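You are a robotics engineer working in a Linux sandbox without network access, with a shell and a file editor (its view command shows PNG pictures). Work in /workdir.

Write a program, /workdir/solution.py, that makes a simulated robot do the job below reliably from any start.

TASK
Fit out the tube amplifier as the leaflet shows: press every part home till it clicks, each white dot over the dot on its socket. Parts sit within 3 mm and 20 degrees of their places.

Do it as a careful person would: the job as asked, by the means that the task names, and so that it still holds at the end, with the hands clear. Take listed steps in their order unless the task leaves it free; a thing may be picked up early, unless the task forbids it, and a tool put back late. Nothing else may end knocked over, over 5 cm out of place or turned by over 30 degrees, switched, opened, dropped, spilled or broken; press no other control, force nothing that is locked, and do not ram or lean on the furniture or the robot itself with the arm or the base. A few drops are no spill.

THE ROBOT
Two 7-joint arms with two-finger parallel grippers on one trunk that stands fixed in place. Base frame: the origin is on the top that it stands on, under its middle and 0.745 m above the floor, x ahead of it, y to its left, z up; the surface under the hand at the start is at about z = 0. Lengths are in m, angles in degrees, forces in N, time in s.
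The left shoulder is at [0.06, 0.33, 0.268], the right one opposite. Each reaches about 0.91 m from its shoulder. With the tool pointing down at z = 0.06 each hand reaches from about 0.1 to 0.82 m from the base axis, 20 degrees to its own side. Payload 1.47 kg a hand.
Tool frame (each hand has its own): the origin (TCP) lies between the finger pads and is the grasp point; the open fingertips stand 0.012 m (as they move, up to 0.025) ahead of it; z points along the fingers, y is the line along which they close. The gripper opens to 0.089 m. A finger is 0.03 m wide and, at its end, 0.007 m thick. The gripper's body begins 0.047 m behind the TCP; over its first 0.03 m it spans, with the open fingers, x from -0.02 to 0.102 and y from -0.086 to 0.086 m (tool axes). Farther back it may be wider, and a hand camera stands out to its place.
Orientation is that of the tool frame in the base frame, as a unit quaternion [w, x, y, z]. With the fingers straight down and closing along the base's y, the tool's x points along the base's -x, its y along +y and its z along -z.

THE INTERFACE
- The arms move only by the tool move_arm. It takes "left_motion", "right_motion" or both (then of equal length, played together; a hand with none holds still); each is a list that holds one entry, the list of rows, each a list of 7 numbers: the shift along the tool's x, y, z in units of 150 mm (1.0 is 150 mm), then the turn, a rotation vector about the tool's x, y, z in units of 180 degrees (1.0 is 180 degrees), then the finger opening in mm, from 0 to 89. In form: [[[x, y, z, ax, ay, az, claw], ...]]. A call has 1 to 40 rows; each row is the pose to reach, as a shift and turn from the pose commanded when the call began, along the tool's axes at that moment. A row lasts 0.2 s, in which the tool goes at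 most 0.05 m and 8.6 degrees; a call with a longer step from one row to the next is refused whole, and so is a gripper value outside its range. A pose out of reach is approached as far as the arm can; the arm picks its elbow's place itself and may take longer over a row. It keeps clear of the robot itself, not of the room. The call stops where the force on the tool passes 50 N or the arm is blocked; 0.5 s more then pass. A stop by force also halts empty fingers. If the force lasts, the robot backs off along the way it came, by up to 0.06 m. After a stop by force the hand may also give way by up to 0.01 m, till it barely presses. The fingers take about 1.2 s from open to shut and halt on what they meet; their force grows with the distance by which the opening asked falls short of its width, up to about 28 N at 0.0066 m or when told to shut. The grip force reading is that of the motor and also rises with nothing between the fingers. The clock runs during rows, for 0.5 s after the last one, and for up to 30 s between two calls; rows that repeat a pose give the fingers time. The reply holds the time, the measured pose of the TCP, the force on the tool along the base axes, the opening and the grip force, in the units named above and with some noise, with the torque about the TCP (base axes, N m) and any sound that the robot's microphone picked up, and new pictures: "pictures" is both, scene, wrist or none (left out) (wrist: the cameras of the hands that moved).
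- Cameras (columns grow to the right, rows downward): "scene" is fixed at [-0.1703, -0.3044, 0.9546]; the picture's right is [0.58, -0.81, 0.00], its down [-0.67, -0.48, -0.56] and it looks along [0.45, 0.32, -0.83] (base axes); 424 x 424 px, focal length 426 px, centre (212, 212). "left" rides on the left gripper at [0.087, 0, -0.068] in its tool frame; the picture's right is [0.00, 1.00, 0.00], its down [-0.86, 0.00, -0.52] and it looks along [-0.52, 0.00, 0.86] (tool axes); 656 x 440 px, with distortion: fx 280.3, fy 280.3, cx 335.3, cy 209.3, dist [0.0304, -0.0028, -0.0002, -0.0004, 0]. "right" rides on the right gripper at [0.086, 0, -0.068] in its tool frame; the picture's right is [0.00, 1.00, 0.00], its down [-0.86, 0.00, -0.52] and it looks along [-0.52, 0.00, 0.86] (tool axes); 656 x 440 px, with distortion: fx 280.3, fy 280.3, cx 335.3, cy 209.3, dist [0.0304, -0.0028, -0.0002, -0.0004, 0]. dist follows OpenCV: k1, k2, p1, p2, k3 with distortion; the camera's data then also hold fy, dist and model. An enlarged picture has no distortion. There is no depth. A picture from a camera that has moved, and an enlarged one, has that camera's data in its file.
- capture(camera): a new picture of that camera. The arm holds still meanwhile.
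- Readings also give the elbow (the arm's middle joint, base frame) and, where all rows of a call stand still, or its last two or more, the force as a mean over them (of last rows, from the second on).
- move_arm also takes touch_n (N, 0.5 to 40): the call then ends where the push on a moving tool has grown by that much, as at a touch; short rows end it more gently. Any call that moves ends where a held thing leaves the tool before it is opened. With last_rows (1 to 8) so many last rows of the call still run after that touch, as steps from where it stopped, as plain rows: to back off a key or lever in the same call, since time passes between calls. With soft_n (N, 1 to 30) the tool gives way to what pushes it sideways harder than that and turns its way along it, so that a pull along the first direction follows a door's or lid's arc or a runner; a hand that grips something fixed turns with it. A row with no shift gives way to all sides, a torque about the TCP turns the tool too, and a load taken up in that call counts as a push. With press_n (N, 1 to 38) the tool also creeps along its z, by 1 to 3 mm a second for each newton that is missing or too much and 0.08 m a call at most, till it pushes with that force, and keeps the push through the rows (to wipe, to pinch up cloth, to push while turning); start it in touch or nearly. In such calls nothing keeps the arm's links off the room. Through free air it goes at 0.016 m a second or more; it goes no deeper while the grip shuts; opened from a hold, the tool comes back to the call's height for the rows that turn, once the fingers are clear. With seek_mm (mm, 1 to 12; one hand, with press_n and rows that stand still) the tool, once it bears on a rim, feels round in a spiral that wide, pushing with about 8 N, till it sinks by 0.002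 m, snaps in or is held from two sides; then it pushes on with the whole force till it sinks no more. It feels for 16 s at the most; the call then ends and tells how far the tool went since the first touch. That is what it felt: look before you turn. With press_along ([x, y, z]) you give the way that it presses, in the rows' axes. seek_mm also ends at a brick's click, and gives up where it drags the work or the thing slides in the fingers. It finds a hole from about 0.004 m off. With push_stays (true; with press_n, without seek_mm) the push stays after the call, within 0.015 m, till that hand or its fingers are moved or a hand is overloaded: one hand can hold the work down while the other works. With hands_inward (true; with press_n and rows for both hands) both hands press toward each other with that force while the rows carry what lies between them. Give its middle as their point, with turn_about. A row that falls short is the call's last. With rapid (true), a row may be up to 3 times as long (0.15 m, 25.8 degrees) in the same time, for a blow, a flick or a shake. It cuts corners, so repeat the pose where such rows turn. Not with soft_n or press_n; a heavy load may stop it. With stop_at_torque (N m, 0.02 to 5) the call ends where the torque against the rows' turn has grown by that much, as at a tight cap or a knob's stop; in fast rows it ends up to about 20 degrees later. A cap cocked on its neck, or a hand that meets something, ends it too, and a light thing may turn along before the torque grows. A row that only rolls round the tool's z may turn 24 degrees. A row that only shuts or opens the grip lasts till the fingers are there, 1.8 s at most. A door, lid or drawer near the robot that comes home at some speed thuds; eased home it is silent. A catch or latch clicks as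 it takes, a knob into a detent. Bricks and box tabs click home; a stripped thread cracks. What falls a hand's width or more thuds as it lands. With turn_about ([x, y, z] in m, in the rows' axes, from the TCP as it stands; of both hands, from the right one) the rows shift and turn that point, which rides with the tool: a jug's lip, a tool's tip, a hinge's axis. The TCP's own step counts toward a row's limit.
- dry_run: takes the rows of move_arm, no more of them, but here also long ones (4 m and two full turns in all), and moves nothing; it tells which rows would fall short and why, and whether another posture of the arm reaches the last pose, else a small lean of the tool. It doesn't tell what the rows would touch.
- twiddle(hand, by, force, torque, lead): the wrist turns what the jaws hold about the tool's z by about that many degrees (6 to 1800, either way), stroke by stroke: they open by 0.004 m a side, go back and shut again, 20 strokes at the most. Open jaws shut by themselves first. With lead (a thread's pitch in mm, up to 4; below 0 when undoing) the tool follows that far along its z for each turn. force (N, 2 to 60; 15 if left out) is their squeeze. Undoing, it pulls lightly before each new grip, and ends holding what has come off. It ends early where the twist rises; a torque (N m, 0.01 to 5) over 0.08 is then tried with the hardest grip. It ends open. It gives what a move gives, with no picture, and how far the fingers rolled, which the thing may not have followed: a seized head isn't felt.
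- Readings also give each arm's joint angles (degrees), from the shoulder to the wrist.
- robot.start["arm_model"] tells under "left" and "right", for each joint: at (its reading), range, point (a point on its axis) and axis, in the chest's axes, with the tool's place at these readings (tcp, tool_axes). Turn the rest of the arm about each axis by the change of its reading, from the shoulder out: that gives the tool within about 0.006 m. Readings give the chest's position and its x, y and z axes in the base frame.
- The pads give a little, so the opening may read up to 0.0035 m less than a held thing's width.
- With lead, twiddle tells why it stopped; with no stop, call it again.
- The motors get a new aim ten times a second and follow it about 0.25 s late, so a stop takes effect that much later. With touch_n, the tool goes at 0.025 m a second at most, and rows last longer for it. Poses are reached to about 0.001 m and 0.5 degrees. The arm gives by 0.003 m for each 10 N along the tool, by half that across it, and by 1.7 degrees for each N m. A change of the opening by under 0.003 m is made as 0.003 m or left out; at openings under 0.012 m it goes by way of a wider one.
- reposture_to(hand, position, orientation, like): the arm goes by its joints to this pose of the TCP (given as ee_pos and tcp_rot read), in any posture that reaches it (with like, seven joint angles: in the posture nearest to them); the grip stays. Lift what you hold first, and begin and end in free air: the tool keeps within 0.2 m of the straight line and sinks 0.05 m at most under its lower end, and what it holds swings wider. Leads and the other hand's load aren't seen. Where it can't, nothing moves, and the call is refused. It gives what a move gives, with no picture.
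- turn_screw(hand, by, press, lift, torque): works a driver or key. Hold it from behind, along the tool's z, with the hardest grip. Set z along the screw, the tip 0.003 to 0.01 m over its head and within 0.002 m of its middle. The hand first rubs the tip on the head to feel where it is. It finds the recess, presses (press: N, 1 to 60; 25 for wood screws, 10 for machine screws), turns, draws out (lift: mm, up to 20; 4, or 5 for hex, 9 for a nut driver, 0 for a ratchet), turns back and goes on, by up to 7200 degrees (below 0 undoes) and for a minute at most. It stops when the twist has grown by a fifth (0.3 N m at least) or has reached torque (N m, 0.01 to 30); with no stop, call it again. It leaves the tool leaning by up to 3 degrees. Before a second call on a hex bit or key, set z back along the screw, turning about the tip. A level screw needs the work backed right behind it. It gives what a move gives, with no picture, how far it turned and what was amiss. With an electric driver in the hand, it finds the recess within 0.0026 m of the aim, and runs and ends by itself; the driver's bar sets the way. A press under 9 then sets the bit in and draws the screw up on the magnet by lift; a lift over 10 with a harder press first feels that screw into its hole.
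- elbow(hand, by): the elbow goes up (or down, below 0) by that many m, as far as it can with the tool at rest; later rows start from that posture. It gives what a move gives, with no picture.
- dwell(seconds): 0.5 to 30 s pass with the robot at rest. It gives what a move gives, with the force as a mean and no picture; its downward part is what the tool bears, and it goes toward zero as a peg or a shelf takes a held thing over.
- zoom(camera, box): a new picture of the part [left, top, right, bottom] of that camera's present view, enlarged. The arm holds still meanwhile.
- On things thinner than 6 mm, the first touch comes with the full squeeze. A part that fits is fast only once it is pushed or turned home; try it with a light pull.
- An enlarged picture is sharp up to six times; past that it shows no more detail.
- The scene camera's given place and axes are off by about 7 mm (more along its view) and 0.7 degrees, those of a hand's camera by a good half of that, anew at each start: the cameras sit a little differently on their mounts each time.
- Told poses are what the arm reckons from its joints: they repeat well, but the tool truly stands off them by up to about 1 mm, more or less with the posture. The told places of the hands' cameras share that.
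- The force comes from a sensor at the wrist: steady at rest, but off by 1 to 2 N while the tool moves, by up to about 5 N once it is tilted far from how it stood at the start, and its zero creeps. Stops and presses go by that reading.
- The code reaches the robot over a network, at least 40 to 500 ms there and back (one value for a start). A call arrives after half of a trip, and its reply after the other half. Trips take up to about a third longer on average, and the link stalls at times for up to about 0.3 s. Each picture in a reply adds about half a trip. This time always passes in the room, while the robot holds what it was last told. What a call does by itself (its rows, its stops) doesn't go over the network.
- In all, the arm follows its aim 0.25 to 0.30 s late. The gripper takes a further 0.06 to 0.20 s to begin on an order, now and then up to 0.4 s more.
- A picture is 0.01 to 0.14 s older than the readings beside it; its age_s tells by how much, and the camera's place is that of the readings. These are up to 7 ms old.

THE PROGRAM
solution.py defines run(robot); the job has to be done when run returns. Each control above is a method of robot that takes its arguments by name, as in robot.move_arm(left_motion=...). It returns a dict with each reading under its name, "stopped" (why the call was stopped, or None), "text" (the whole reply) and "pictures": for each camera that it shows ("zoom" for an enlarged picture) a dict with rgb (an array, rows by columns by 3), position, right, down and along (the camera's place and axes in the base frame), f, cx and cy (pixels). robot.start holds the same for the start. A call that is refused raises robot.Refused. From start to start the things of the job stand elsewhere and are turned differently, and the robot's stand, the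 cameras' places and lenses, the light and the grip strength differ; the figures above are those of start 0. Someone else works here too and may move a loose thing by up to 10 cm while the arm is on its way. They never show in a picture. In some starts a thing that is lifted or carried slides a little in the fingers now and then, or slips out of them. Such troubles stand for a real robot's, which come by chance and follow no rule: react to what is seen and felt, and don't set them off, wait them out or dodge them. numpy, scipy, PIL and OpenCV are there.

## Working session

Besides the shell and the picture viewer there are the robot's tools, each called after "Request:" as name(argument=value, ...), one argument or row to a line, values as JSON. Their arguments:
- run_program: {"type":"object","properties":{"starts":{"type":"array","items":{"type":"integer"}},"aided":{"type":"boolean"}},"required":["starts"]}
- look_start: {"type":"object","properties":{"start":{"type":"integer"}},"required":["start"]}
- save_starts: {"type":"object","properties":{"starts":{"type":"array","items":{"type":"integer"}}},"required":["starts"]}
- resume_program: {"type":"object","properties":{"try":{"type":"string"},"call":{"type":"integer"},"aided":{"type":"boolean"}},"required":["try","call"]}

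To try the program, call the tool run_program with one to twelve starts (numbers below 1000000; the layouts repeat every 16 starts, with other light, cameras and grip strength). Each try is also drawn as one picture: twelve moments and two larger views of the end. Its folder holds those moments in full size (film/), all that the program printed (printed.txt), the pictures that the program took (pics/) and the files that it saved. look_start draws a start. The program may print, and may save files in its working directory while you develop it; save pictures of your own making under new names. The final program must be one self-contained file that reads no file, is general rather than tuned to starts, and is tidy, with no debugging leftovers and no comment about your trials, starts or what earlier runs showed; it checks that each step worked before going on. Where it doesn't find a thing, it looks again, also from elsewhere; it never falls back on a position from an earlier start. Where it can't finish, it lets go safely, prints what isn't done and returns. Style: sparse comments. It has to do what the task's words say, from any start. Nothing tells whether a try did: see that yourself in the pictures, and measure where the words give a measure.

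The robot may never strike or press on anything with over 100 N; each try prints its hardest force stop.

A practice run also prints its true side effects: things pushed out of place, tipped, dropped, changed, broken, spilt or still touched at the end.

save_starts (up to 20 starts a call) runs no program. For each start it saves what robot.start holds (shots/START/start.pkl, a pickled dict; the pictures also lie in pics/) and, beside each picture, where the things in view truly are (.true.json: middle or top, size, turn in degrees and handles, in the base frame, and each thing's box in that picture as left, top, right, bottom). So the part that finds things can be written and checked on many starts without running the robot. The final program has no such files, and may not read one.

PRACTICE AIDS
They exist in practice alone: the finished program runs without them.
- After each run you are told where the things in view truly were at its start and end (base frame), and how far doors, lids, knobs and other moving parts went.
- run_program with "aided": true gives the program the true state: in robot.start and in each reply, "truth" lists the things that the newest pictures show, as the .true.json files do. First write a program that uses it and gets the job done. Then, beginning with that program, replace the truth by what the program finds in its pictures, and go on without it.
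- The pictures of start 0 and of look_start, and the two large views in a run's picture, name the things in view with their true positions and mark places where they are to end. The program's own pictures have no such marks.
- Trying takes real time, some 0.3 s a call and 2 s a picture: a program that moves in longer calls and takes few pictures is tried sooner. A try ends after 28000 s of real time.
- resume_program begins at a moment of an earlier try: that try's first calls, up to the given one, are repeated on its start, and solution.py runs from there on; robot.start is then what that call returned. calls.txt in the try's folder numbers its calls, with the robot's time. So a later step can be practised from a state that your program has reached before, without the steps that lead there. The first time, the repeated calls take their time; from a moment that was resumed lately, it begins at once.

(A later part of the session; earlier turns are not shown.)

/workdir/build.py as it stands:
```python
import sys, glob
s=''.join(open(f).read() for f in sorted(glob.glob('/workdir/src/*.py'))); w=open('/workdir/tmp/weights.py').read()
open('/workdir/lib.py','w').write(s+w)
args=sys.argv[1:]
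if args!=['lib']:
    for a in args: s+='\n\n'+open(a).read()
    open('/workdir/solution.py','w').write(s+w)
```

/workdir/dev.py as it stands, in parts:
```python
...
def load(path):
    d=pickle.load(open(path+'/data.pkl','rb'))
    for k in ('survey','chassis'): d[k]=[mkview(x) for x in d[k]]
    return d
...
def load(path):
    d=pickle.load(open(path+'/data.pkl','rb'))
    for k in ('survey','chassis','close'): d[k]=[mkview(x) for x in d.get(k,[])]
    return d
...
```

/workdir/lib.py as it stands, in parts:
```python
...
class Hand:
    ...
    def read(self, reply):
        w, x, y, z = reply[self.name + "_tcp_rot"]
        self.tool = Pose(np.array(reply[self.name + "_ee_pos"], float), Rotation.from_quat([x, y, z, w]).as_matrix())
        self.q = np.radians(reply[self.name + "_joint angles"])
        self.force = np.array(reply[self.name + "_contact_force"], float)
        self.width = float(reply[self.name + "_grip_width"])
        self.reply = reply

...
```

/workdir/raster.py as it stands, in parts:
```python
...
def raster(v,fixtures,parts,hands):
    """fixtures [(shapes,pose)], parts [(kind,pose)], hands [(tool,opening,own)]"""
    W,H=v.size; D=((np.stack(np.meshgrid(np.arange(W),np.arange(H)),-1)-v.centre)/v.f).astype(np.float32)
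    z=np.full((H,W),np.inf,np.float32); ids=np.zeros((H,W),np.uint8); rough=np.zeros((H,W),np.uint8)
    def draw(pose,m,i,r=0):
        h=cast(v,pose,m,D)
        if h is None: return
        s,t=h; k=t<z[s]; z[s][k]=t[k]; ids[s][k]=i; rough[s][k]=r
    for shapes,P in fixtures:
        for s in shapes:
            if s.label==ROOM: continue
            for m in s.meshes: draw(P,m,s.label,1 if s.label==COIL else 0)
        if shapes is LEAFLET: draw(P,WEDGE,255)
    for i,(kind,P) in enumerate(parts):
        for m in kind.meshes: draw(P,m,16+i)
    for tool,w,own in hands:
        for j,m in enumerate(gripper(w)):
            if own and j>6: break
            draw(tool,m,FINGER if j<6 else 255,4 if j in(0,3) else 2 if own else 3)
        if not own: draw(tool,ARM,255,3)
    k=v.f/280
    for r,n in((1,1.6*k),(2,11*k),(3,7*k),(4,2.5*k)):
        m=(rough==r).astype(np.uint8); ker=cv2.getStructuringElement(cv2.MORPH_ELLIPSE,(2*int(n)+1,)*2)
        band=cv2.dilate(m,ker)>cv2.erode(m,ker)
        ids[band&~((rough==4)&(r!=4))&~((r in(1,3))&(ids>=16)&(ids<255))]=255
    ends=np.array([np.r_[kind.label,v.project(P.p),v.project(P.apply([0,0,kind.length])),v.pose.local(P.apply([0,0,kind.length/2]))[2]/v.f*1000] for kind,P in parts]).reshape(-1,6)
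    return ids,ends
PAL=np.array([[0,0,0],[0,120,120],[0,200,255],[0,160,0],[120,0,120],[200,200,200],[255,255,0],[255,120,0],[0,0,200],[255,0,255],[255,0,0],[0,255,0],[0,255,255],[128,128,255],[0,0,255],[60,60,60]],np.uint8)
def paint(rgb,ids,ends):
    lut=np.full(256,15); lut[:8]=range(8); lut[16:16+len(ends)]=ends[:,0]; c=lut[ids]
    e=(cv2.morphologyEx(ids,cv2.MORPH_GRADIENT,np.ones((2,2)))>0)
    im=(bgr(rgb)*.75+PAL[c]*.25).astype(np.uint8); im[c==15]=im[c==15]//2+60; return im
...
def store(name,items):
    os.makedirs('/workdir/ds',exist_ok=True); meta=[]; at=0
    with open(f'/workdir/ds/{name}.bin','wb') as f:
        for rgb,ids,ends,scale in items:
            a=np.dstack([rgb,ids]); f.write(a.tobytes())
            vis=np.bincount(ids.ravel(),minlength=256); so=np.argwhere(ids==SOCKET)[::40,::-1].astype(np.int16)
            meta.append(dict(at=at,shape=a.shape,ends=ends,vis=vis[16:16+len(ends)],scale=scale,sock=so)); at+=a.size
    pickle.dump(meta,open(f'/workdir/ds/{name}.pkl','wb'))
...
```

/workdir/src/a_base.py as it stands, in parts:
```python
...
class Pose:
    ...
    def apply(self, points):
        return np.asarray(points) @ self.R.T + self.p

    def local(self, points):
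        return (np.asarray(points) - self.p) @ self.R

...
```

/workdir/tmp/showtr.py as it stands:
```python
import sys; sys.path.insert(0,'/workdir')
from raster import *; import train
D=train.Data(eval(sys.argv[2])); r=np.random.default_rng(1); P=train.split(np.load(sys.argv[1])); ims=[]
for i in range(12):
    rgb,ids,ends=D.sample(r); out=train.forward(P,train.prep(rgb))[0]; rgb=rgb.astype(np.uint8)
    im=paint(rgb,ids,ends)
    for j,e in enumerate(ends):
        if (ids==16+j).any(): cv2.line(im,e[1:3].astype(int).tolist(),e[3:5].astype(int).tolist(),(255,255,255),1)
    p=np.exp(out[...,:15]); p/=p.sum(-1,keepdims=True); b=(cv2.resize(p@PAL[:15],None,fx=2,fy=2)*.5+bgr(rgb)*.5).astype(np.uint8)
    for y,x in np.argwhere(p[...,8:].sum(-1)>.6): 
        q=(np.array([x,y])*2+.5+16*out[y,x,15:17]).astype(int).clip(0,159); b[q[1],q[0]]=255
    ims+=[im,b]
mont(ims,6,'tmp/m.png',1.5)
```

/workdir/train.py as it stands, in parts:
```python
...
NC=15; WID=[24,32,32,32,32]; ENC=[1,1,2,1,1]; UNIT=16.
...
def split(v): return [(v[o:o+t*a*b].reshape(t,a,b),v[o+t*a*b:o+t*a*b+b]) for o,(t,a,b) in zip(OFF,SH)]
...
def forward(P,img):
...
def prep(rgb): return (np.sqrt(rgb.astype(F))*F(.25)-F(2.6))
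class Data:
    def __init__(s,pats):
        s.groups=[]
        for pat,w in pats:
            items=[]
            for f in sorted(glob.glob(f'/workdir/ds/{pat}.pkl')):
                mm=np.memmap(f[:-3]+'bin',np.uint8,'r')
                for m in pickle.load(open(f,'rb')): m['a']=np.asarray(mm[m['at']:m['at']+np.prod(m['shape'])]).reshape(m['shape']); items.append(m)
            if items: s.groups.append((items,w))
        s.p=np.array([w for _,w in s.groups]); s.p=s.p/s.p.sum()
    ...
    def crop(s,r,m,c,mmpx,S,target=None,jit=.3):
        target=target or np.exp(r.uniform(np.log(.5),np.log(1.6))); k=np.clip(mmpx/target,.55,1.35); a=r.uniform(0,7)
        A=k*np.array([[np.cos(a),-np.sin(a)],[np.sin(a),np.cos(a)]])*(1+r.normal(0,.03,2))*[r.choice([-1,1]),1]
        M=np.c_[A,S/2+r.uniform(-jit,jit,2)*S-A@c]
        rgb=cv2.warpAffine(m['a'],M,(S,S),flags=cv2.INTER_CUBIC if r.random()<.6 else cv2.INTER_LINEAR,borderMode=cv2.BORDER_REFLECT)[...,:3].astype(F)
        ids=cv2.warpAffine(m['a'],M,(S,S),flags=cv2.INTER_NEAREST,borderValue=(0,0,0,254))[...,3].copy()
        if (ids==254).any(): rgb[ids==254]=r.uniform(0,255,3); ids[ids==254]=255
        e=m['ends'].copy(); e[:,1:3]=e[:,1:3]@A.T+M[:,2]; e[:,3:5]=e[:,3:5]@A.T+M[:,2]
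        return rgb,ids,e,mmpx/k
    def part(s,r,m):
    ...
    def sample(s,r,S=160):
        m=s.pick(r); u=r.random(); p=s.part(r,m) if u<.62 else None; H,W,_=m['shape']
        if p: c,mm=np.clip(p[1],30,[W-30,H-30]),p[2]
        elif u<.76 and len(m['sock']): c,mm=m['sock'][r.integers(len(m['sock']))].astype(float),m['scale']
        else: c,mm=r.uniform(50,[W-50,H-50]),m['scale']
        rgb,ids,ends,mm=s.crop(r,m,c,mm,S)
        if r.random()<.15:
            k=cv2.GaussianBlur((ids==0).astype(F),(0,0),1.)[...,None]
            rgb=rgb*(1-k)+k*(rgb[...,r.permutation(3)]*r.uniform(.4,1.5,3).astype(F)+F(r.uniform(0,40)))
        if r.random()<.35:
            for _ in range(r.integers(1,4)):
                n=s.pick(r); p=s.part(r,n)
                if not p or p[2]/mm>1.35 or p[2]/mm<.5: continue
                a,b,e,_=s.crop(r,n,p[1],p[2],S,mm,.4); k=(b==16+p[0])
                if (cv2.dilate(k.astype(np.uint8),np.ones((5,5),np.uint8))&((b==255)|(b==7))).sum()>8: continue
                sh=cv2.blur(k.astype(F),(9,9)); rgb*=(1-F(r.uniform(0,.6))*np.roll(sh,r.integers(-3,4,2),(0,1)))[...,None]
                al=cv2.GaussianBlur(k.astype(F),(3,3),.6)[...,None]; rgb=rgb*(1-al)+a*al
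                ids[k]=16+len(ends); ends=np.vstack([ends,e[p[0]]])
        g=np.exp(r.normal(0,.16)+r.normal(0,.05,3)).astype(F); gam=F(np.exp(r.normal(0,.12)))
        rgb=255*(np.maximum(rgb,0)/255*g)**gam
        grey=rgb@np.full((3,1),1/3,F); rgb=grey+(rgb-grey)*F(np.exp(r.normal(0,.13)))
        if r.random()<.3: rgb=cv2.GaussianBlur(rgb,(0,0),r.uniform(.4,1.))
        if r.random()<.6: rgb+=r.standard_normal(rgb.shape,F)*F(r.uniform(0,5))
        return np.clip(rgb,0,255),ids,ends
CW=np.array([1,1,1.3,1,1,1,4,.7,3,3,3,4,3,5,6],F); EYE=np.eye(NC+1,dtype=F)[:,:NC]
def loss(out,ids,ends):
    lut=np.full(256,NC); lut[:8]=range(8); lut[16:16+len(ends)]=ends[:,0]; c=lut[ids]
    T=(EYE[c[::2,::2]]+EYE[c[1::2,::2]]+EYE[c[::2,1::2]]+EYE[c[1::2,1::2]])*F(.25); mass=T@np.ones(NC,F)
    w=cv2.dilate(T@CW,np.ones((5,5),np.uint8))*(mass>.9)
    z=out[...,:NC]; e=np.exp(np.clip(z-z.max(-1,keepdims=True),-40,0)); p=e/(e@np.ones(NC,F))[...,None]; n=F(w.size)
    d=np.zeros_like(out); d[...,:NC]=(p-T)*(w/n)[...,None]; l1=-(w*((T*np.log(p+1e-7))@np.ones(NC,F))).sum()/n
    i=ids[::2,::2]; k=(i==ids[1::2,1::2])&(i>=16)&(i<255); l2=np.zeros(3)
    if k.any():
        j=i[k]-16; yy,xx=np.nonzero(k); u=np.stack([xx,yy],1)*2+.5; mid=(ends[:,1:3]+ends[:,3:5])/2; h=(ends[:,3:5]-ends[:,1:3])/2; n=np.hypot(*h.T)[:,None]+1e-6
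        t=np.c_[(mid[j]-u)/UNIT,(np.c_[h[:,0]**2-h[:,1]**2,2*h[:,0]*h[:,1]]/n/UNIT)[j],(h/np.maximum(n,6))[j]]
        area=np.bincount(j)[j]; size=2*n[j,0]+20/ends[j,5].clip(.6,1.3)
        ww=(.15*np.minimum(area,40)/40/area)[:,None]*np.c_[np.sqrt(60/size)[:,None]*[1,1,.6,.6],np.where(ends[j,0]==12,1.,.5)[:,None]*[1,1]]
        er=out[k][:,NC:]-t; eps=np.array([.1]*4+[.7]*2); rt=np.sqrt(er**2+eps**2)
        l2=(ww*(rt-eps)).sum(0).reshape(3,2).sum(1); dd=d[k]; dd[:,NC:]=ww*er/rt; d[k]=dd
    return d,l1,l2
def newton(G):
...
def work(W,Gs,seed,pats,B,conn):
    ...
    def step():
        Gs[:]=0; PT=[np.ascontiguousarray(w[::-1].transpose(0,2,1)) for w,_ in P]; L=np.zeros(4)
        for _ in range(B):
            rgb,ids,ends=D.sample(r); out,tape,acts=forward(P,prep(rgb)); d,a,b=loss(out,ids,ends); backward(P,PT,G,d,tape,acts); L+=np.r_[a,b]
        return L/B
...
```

View /workdir/tmp/m.png

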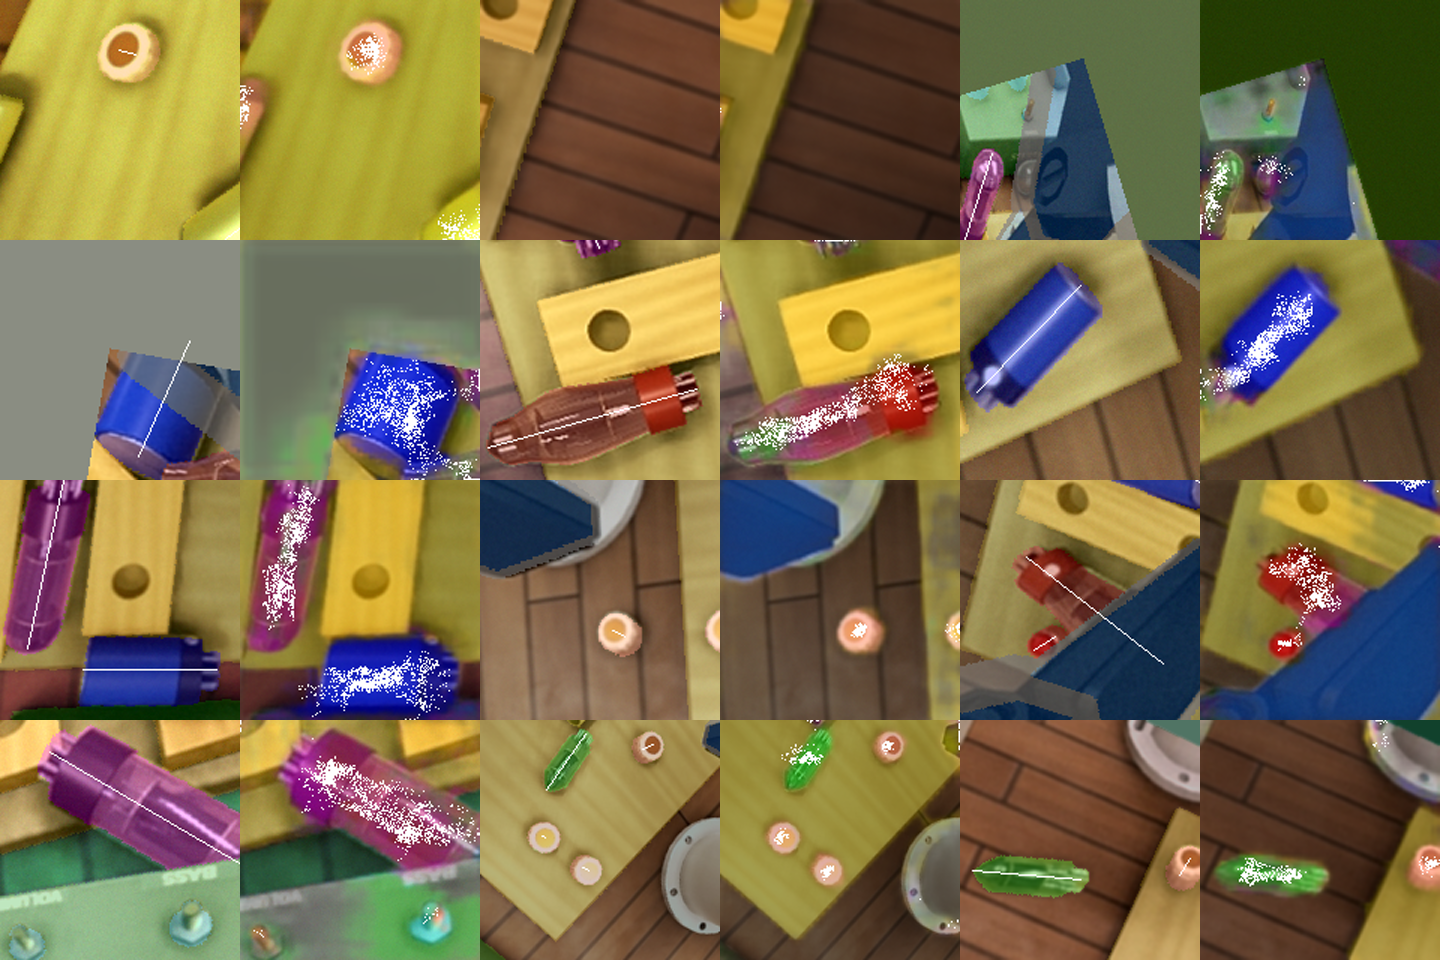

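```bash
cd /workdir && export OMP_NUM_THREADS=1; cat > tmp/acts.py <<'E'
import sys; sys.path.insert(0,'/workdir')
import numpy as np, train
D=train.Data([('a*',1)]); r=np.random.default_rng(1); P=train.split(np.load(sys.argv[1])); A=None
for i in range(30):
    rgb,ids,ends=D.sample(r); acts=train.forward(P,train.prep(rgb))[2]
    A=[a.reshape(-1,a.shape[-1]) for a in acts] if A is None else [np.vstack([x,a.reshape(-1,a.shape[-1])]) for x,a in zip(A,acts)]
for a,(w,b) in zip(A,P): print(w.shape,len(a)//30,'rms %.2f'%np.sqrt((a**2).mean()),'active %.2f'%(a>0).mean(),'dead',((a>0).mean(0)<.005).sum(),'wstd %.3f'%w.std(),'b %.2f %.2f'%(b.mean(),b.std()))
E
python3 tmp/acts.py tmp/net2.npy; cat tmp/train2.log | tail -3
```

```text
(9, 12, 24) 6400 rms 0.97 active 0.36 dead 0 wstd 0.320 b -0.37 0.34
(9, 24, 24) 6400 rms 1.53 active 0.35 dead 0 wstd 0.148 b 0.08 0.58
(1, 96, 32) 1600 rms 1.81 active 0.23 dead 0 wstd 0.219 b 0.06 0.65
(9, 32, 32) 1600 rms 1.32 active 0.25 dead 0 wstd 0.138 b 0.23 0.44
(1, 128, 32) 400 rms 1.49 active 0.30 dead 0 wstd 0.183 b 0.19 0.39
(9, 32, 32) 400 rms 1.80 active 0.18 dead 0 wstd 0.141 b -0.02 0.44
(9, 32, 32) 400 rms 1.85 active 0.18 dead 0 wstd 0.131 b -0.02 0.54
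(1, 128, 32) 100 rms 2.60 active 0.19 dead 0 wstd 0.189 b -0.18 0.43
(9, 32, 32) 100 rms 1.84 active 0.10 dead 1 wstd 0.133 b -0.34 0.43
(1, 128, 32) 25 rms 1.81 active 0.10 dead 4 wstd 0.170 b -0.50 0.47
(9, 32, 32) 25 rms 2.23 active 0.14 dead 5 wstd 0.128 b -0.38 0.66
(1, 32, 32) 100 rms 1.61 active 0.10 dead 1 wstd 0.220 b -0.18 0.49
(9, 32, 32) 100 rms 1.40 active 0.17 dead 6 wstd 0.117 b -0.23 0.89
(1, 32, 32) 400 rms 1.67 active 0.17 dead 0 wstd 0.201 b -0.07 0.69
(9, 32, 32) 400 rms 2.16 active 0.33 dead 0 wstd 0.116 b 0.39 0.48
(1, 32, 32) 1600 rms 1.47 active 0.22 dead 0 wstd 0.185 b 0.04 0.54
(9, 32, 32) 1600 rms 2.14 active 0.38 dead 0 wstd 0.119 b 0.39 0.49
(1, 32, 24) 6400 rms 2.27 active 0.46 dead 0 wstd 0.198 b 0.48 0.59
(9, 24, 24) 6400 rms 4.41 active 0.46 dead 0 wstd 0.097 b 1.06 0.37
3500 [0.7764 0.2493 0.2387 0.101 ] 243
4000 [0.7719 0.2527 0.2387 0.1013] 283
4500 [0.7757 0.2435 0.2286 0.0993] 326
```

```bash
cd /workdir && pkill -f train.py; export OMP_NUM_THREADS=1; cp tmp/net2.npy tmp/net2c.npy; python3 train.py net3 tmp/net2c.npy 6000 0.004 "[('a*',1)]"; python3 tmp/showtr.py tmp/net3.npy "[('a*',1)]"
```

```text
50 [0.7199 0.2343 0.2161 0.0968] 4
500 [0.6243 0.2185 0.2019 0.0975] 37
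1000 [0.6253 0.2127 0.1996 0.0967] 74
1500 [0.6168 0.2143 0.1984 0.0977] 110
2000 [0.5928 0.2039 0.1884 0.0974] 146
2500 [0.5881 0.2045 0.19   0.0979] 181
3000 [0.5689 0.2043 0.1886 0.0978] 217
3500 [0.5424 0.2002 0.186  0.0982] 253
4000 [0.5406 0.1935 0.1784 0.0968] 286
4500 [0.5178 0.186  0.1709 0.0957] 323
5000 [0.4859 0.1861 0.1704 0.0969] 359
5500 [0.4749 0.1818 0.1667 0.0949] 394
6000 [0.4737 0.1779 0.1624 0.0932] 427
```

View /workdir/tmp/m.png

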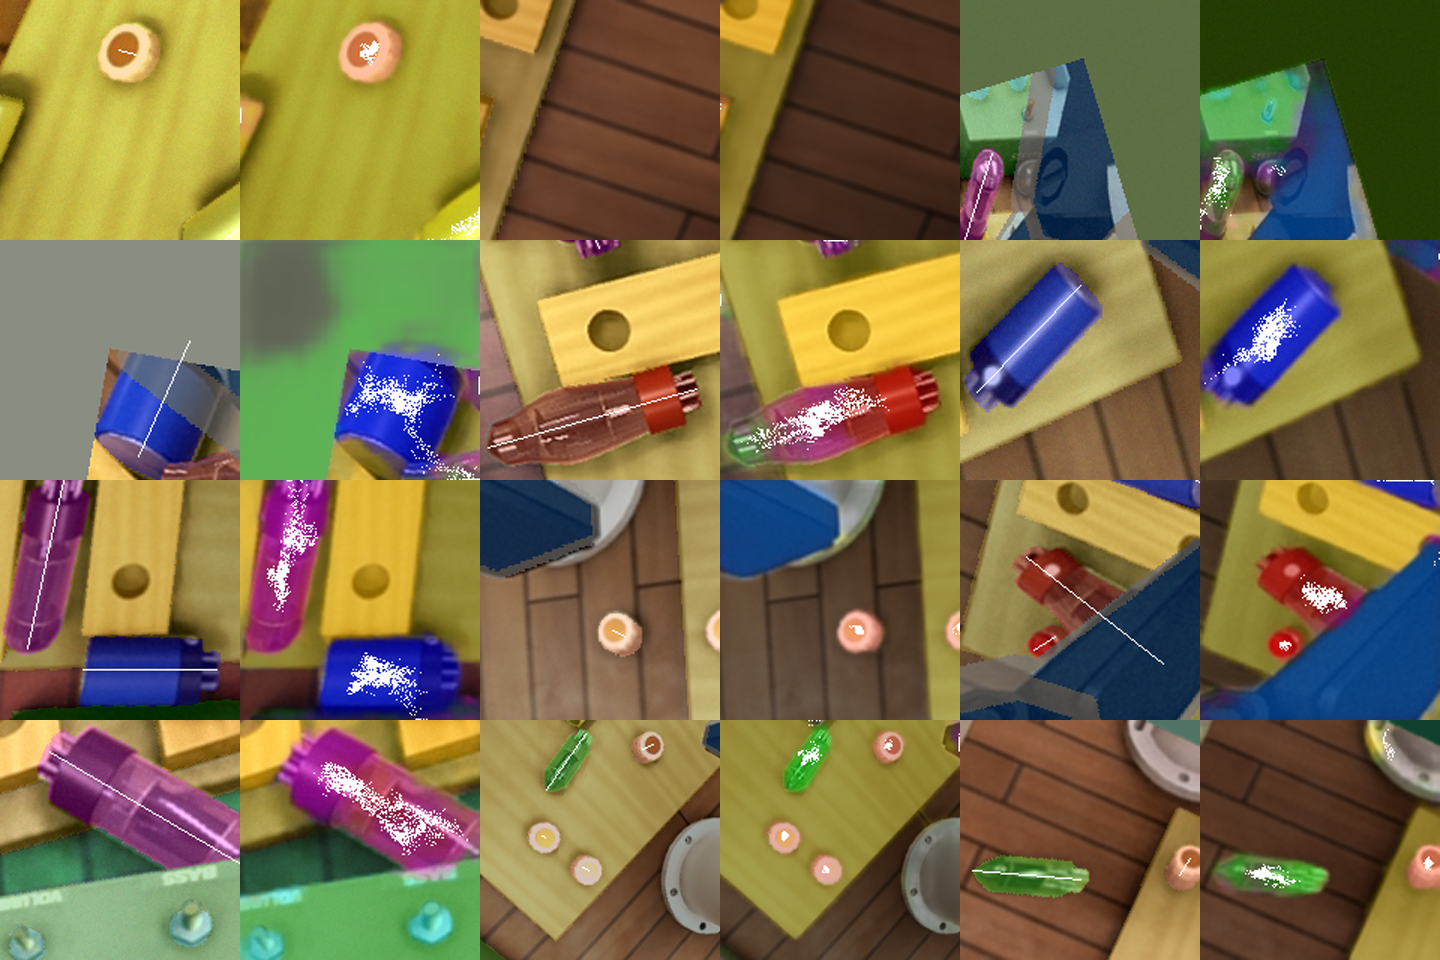

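```bash
cd /workdir && export OMP_NUM_THREADS=1; python3 - <<'E'
import numpy as np, train
old=train.split(np.load('tmp/net3.npy'))
s=open('raster.py').read()
s=s.replace("""    k=v.f/280
""","""    hs=np.zeros((H,W),np.uint8)
    for i,(kind,P) in enumerate(parts):
        m=ids==16+i
        if m.any(): hs[m]=np.clip(P.local(v.pose.apply(np.c_[D[m],np.ones(m.sum())]*z[m][:,None]))[:,2]/kind.length*255,0,255)
    k=v.f/280
""").replace("    return ids,ends\n","    return np.dstack([ids,hs]),ends\n").replace("def paint(rgb,ids,ends):\n","def paint(rgb,ids,ends):\n    if ids.ndim==3: ids=ids[...,0].copy()\n")
s=s.replace("a=np.dstack([rgb,ids]); f.write(a.tobytes())","f.write(rgb.tobytes()); f.write(ids.tobytes()); ids=ids[...,0]").replace("shape=a.shape","shape=rgb.shape").replace("at+=a.size","at+=ids.size*5")
open('raster.py','w').write(s)
s=open('train.py').read()
s=s.replace("NC+6)]","NC+3)]")
s=s.replace("m['a']=np.asarray(mm[m['at']:m['at']+np.prod(m['shape'])]).reshape(m['shape']); items.append(m)","H,W,_=m['shape']; o=m['at']; m['a']=np.asarray(mm[o:o+H*W*3]).reshape(H,W,3); m['b']=np.asarray(mm[o+H*W*3:o+H*W*5]).reshape(H,W,2); items.append(m)")
s=s.replace("borderMode=cv2.BORDER_REFLECT)[...,:3].astype(F)","borderMode=cv2.BORDER_REFLECT).astype(F)")
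s=s.replace("ids=cv2.warpAffine(m['a'],M,(S,S),flags=cv2.INTER_NEAREST,borderValue=(0,0,0,254))[...,3].copy()","ids,hs=cv2.split(cv2.warpAffine(m['b'],M,(S,S),flags=cv2.INTER_NEAREST,borderValue=(255,0)))")
s=s.replace("        if (ids==254).any(): rgb[ids==254]=r.uniform(0,255,3); ids[ids==254]=255\n","")
s=s.replace("return rgb,ids,e,mmpx/k","return rgb,ids,hs,e,mmpx/k").replace("rgb,ids,ends,mm=s.crop","rgb,ids,hs,ends,mm=s.crop").replace("a,b,e,_=s.crop","a,b,h,e,_=s.crop").replace("ids[k]=16+len(ends);","ids[k]=16+len(ends); hs[k]=h[k];").replace("return np.clip(rgb,0,255),ids,ends","return np.clip(rgb,0,255),ids,hs,ends")
s=s.replace("def loss(out,ids,ends)","def loss(out,ids,hs,ends)").replace("rgb,ids,ends=D.sample(r)","rgb,ids,hs,ends=D.sample(r)").replace("loss(out,ids,ends);","loss(out,ids,hs,ends);")
a=s.index("        j=i[k]-16; yy,xx"); b=s.index("    return d,l1,l2")
s=s[:a]+'''        j=i[k]-16; yy,xx=np.nonzero(k); u=np.stack([xx,yy],1)*2+.5; mid=(ends[:,1:3]+ends[:,3:5])/2; n=np.hypot(*(ends[:,3:5]-ends[:,1:3]).T)
        t=np.c_[(mid[j]-u)/UNIT,(hs[::2,::2][k]/255+hs[1::2,1::2][k]/255)-1]
        area=np.bincount(j)[j]; size=n[j]+20/ends[j,5].clip(.6,1.3)
        ww=(.15*np.minimum(area,60)/60/area)[:,None]*np.c_[(60/size)[:,None]*[.7,.7],np.where(ends[j,0]==12,6.,2.5)]
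        er=out[k][:,NC:]-t; eps=np.array([.15,.15,.5]); rt=np.sqrt(er**2+eps**2)
        e=ww*(rt-eps); l2=np.array([e[:,:2].sum(),e[ends[j,0]!=12,2].sum(),e[ends[j,0]==12,2].sum()]); dd=d[k]; dd[:,NC:]=ww*er/rt; d[k]=dd
'''+s[b:]
open('train.py','w').write(s)
import importlib; importlib.reload(train)
V=np.zeros(train.OFF[-1],np.float32)
for (w,b),(w0,b0) in zip(train.split(V),old):
    if w.shape==w0.shape: w[:]=w0; b[:]=b0
    else: w[...,:17]=w0[...,:17]; b[:17]=b0[:17]
np.save('tmp/net3b.npy',V)
E
sed -i 's/rgb,ids,ends=D.sample/rgb,ids,hs,ends=D.sample/' tmp/showtr.py tmp/acts.py
python3 build.py lib; time (python3 raster.py $(seq 0 2 31) & python3 raster.py $(seq 1 2 31); wait); du -sh ds
(nohup nice python3 train.py net4 tmp/net3b.npy 50000 0.004 "[('a*',1)]" > tmp/train4.log 2>&1 &); sleep 150; cat tmp/train4.log
```

```text
1.3G	ds
50 [0.4514 0.0871 0.1489 0.1124] 3
500 [0.5389 0.1036 0.1083 0.1074] 33
1000 [0.5321 0.1028 0.094  0.0998] 67
1500 [0.5238 0.1042 0.0906 0.0983] 101
2000 [0.5246 0.1053 0.0859 0.1007] 138
real	0m40.257s
user	1m17.733s
sys	0m0.961s
```

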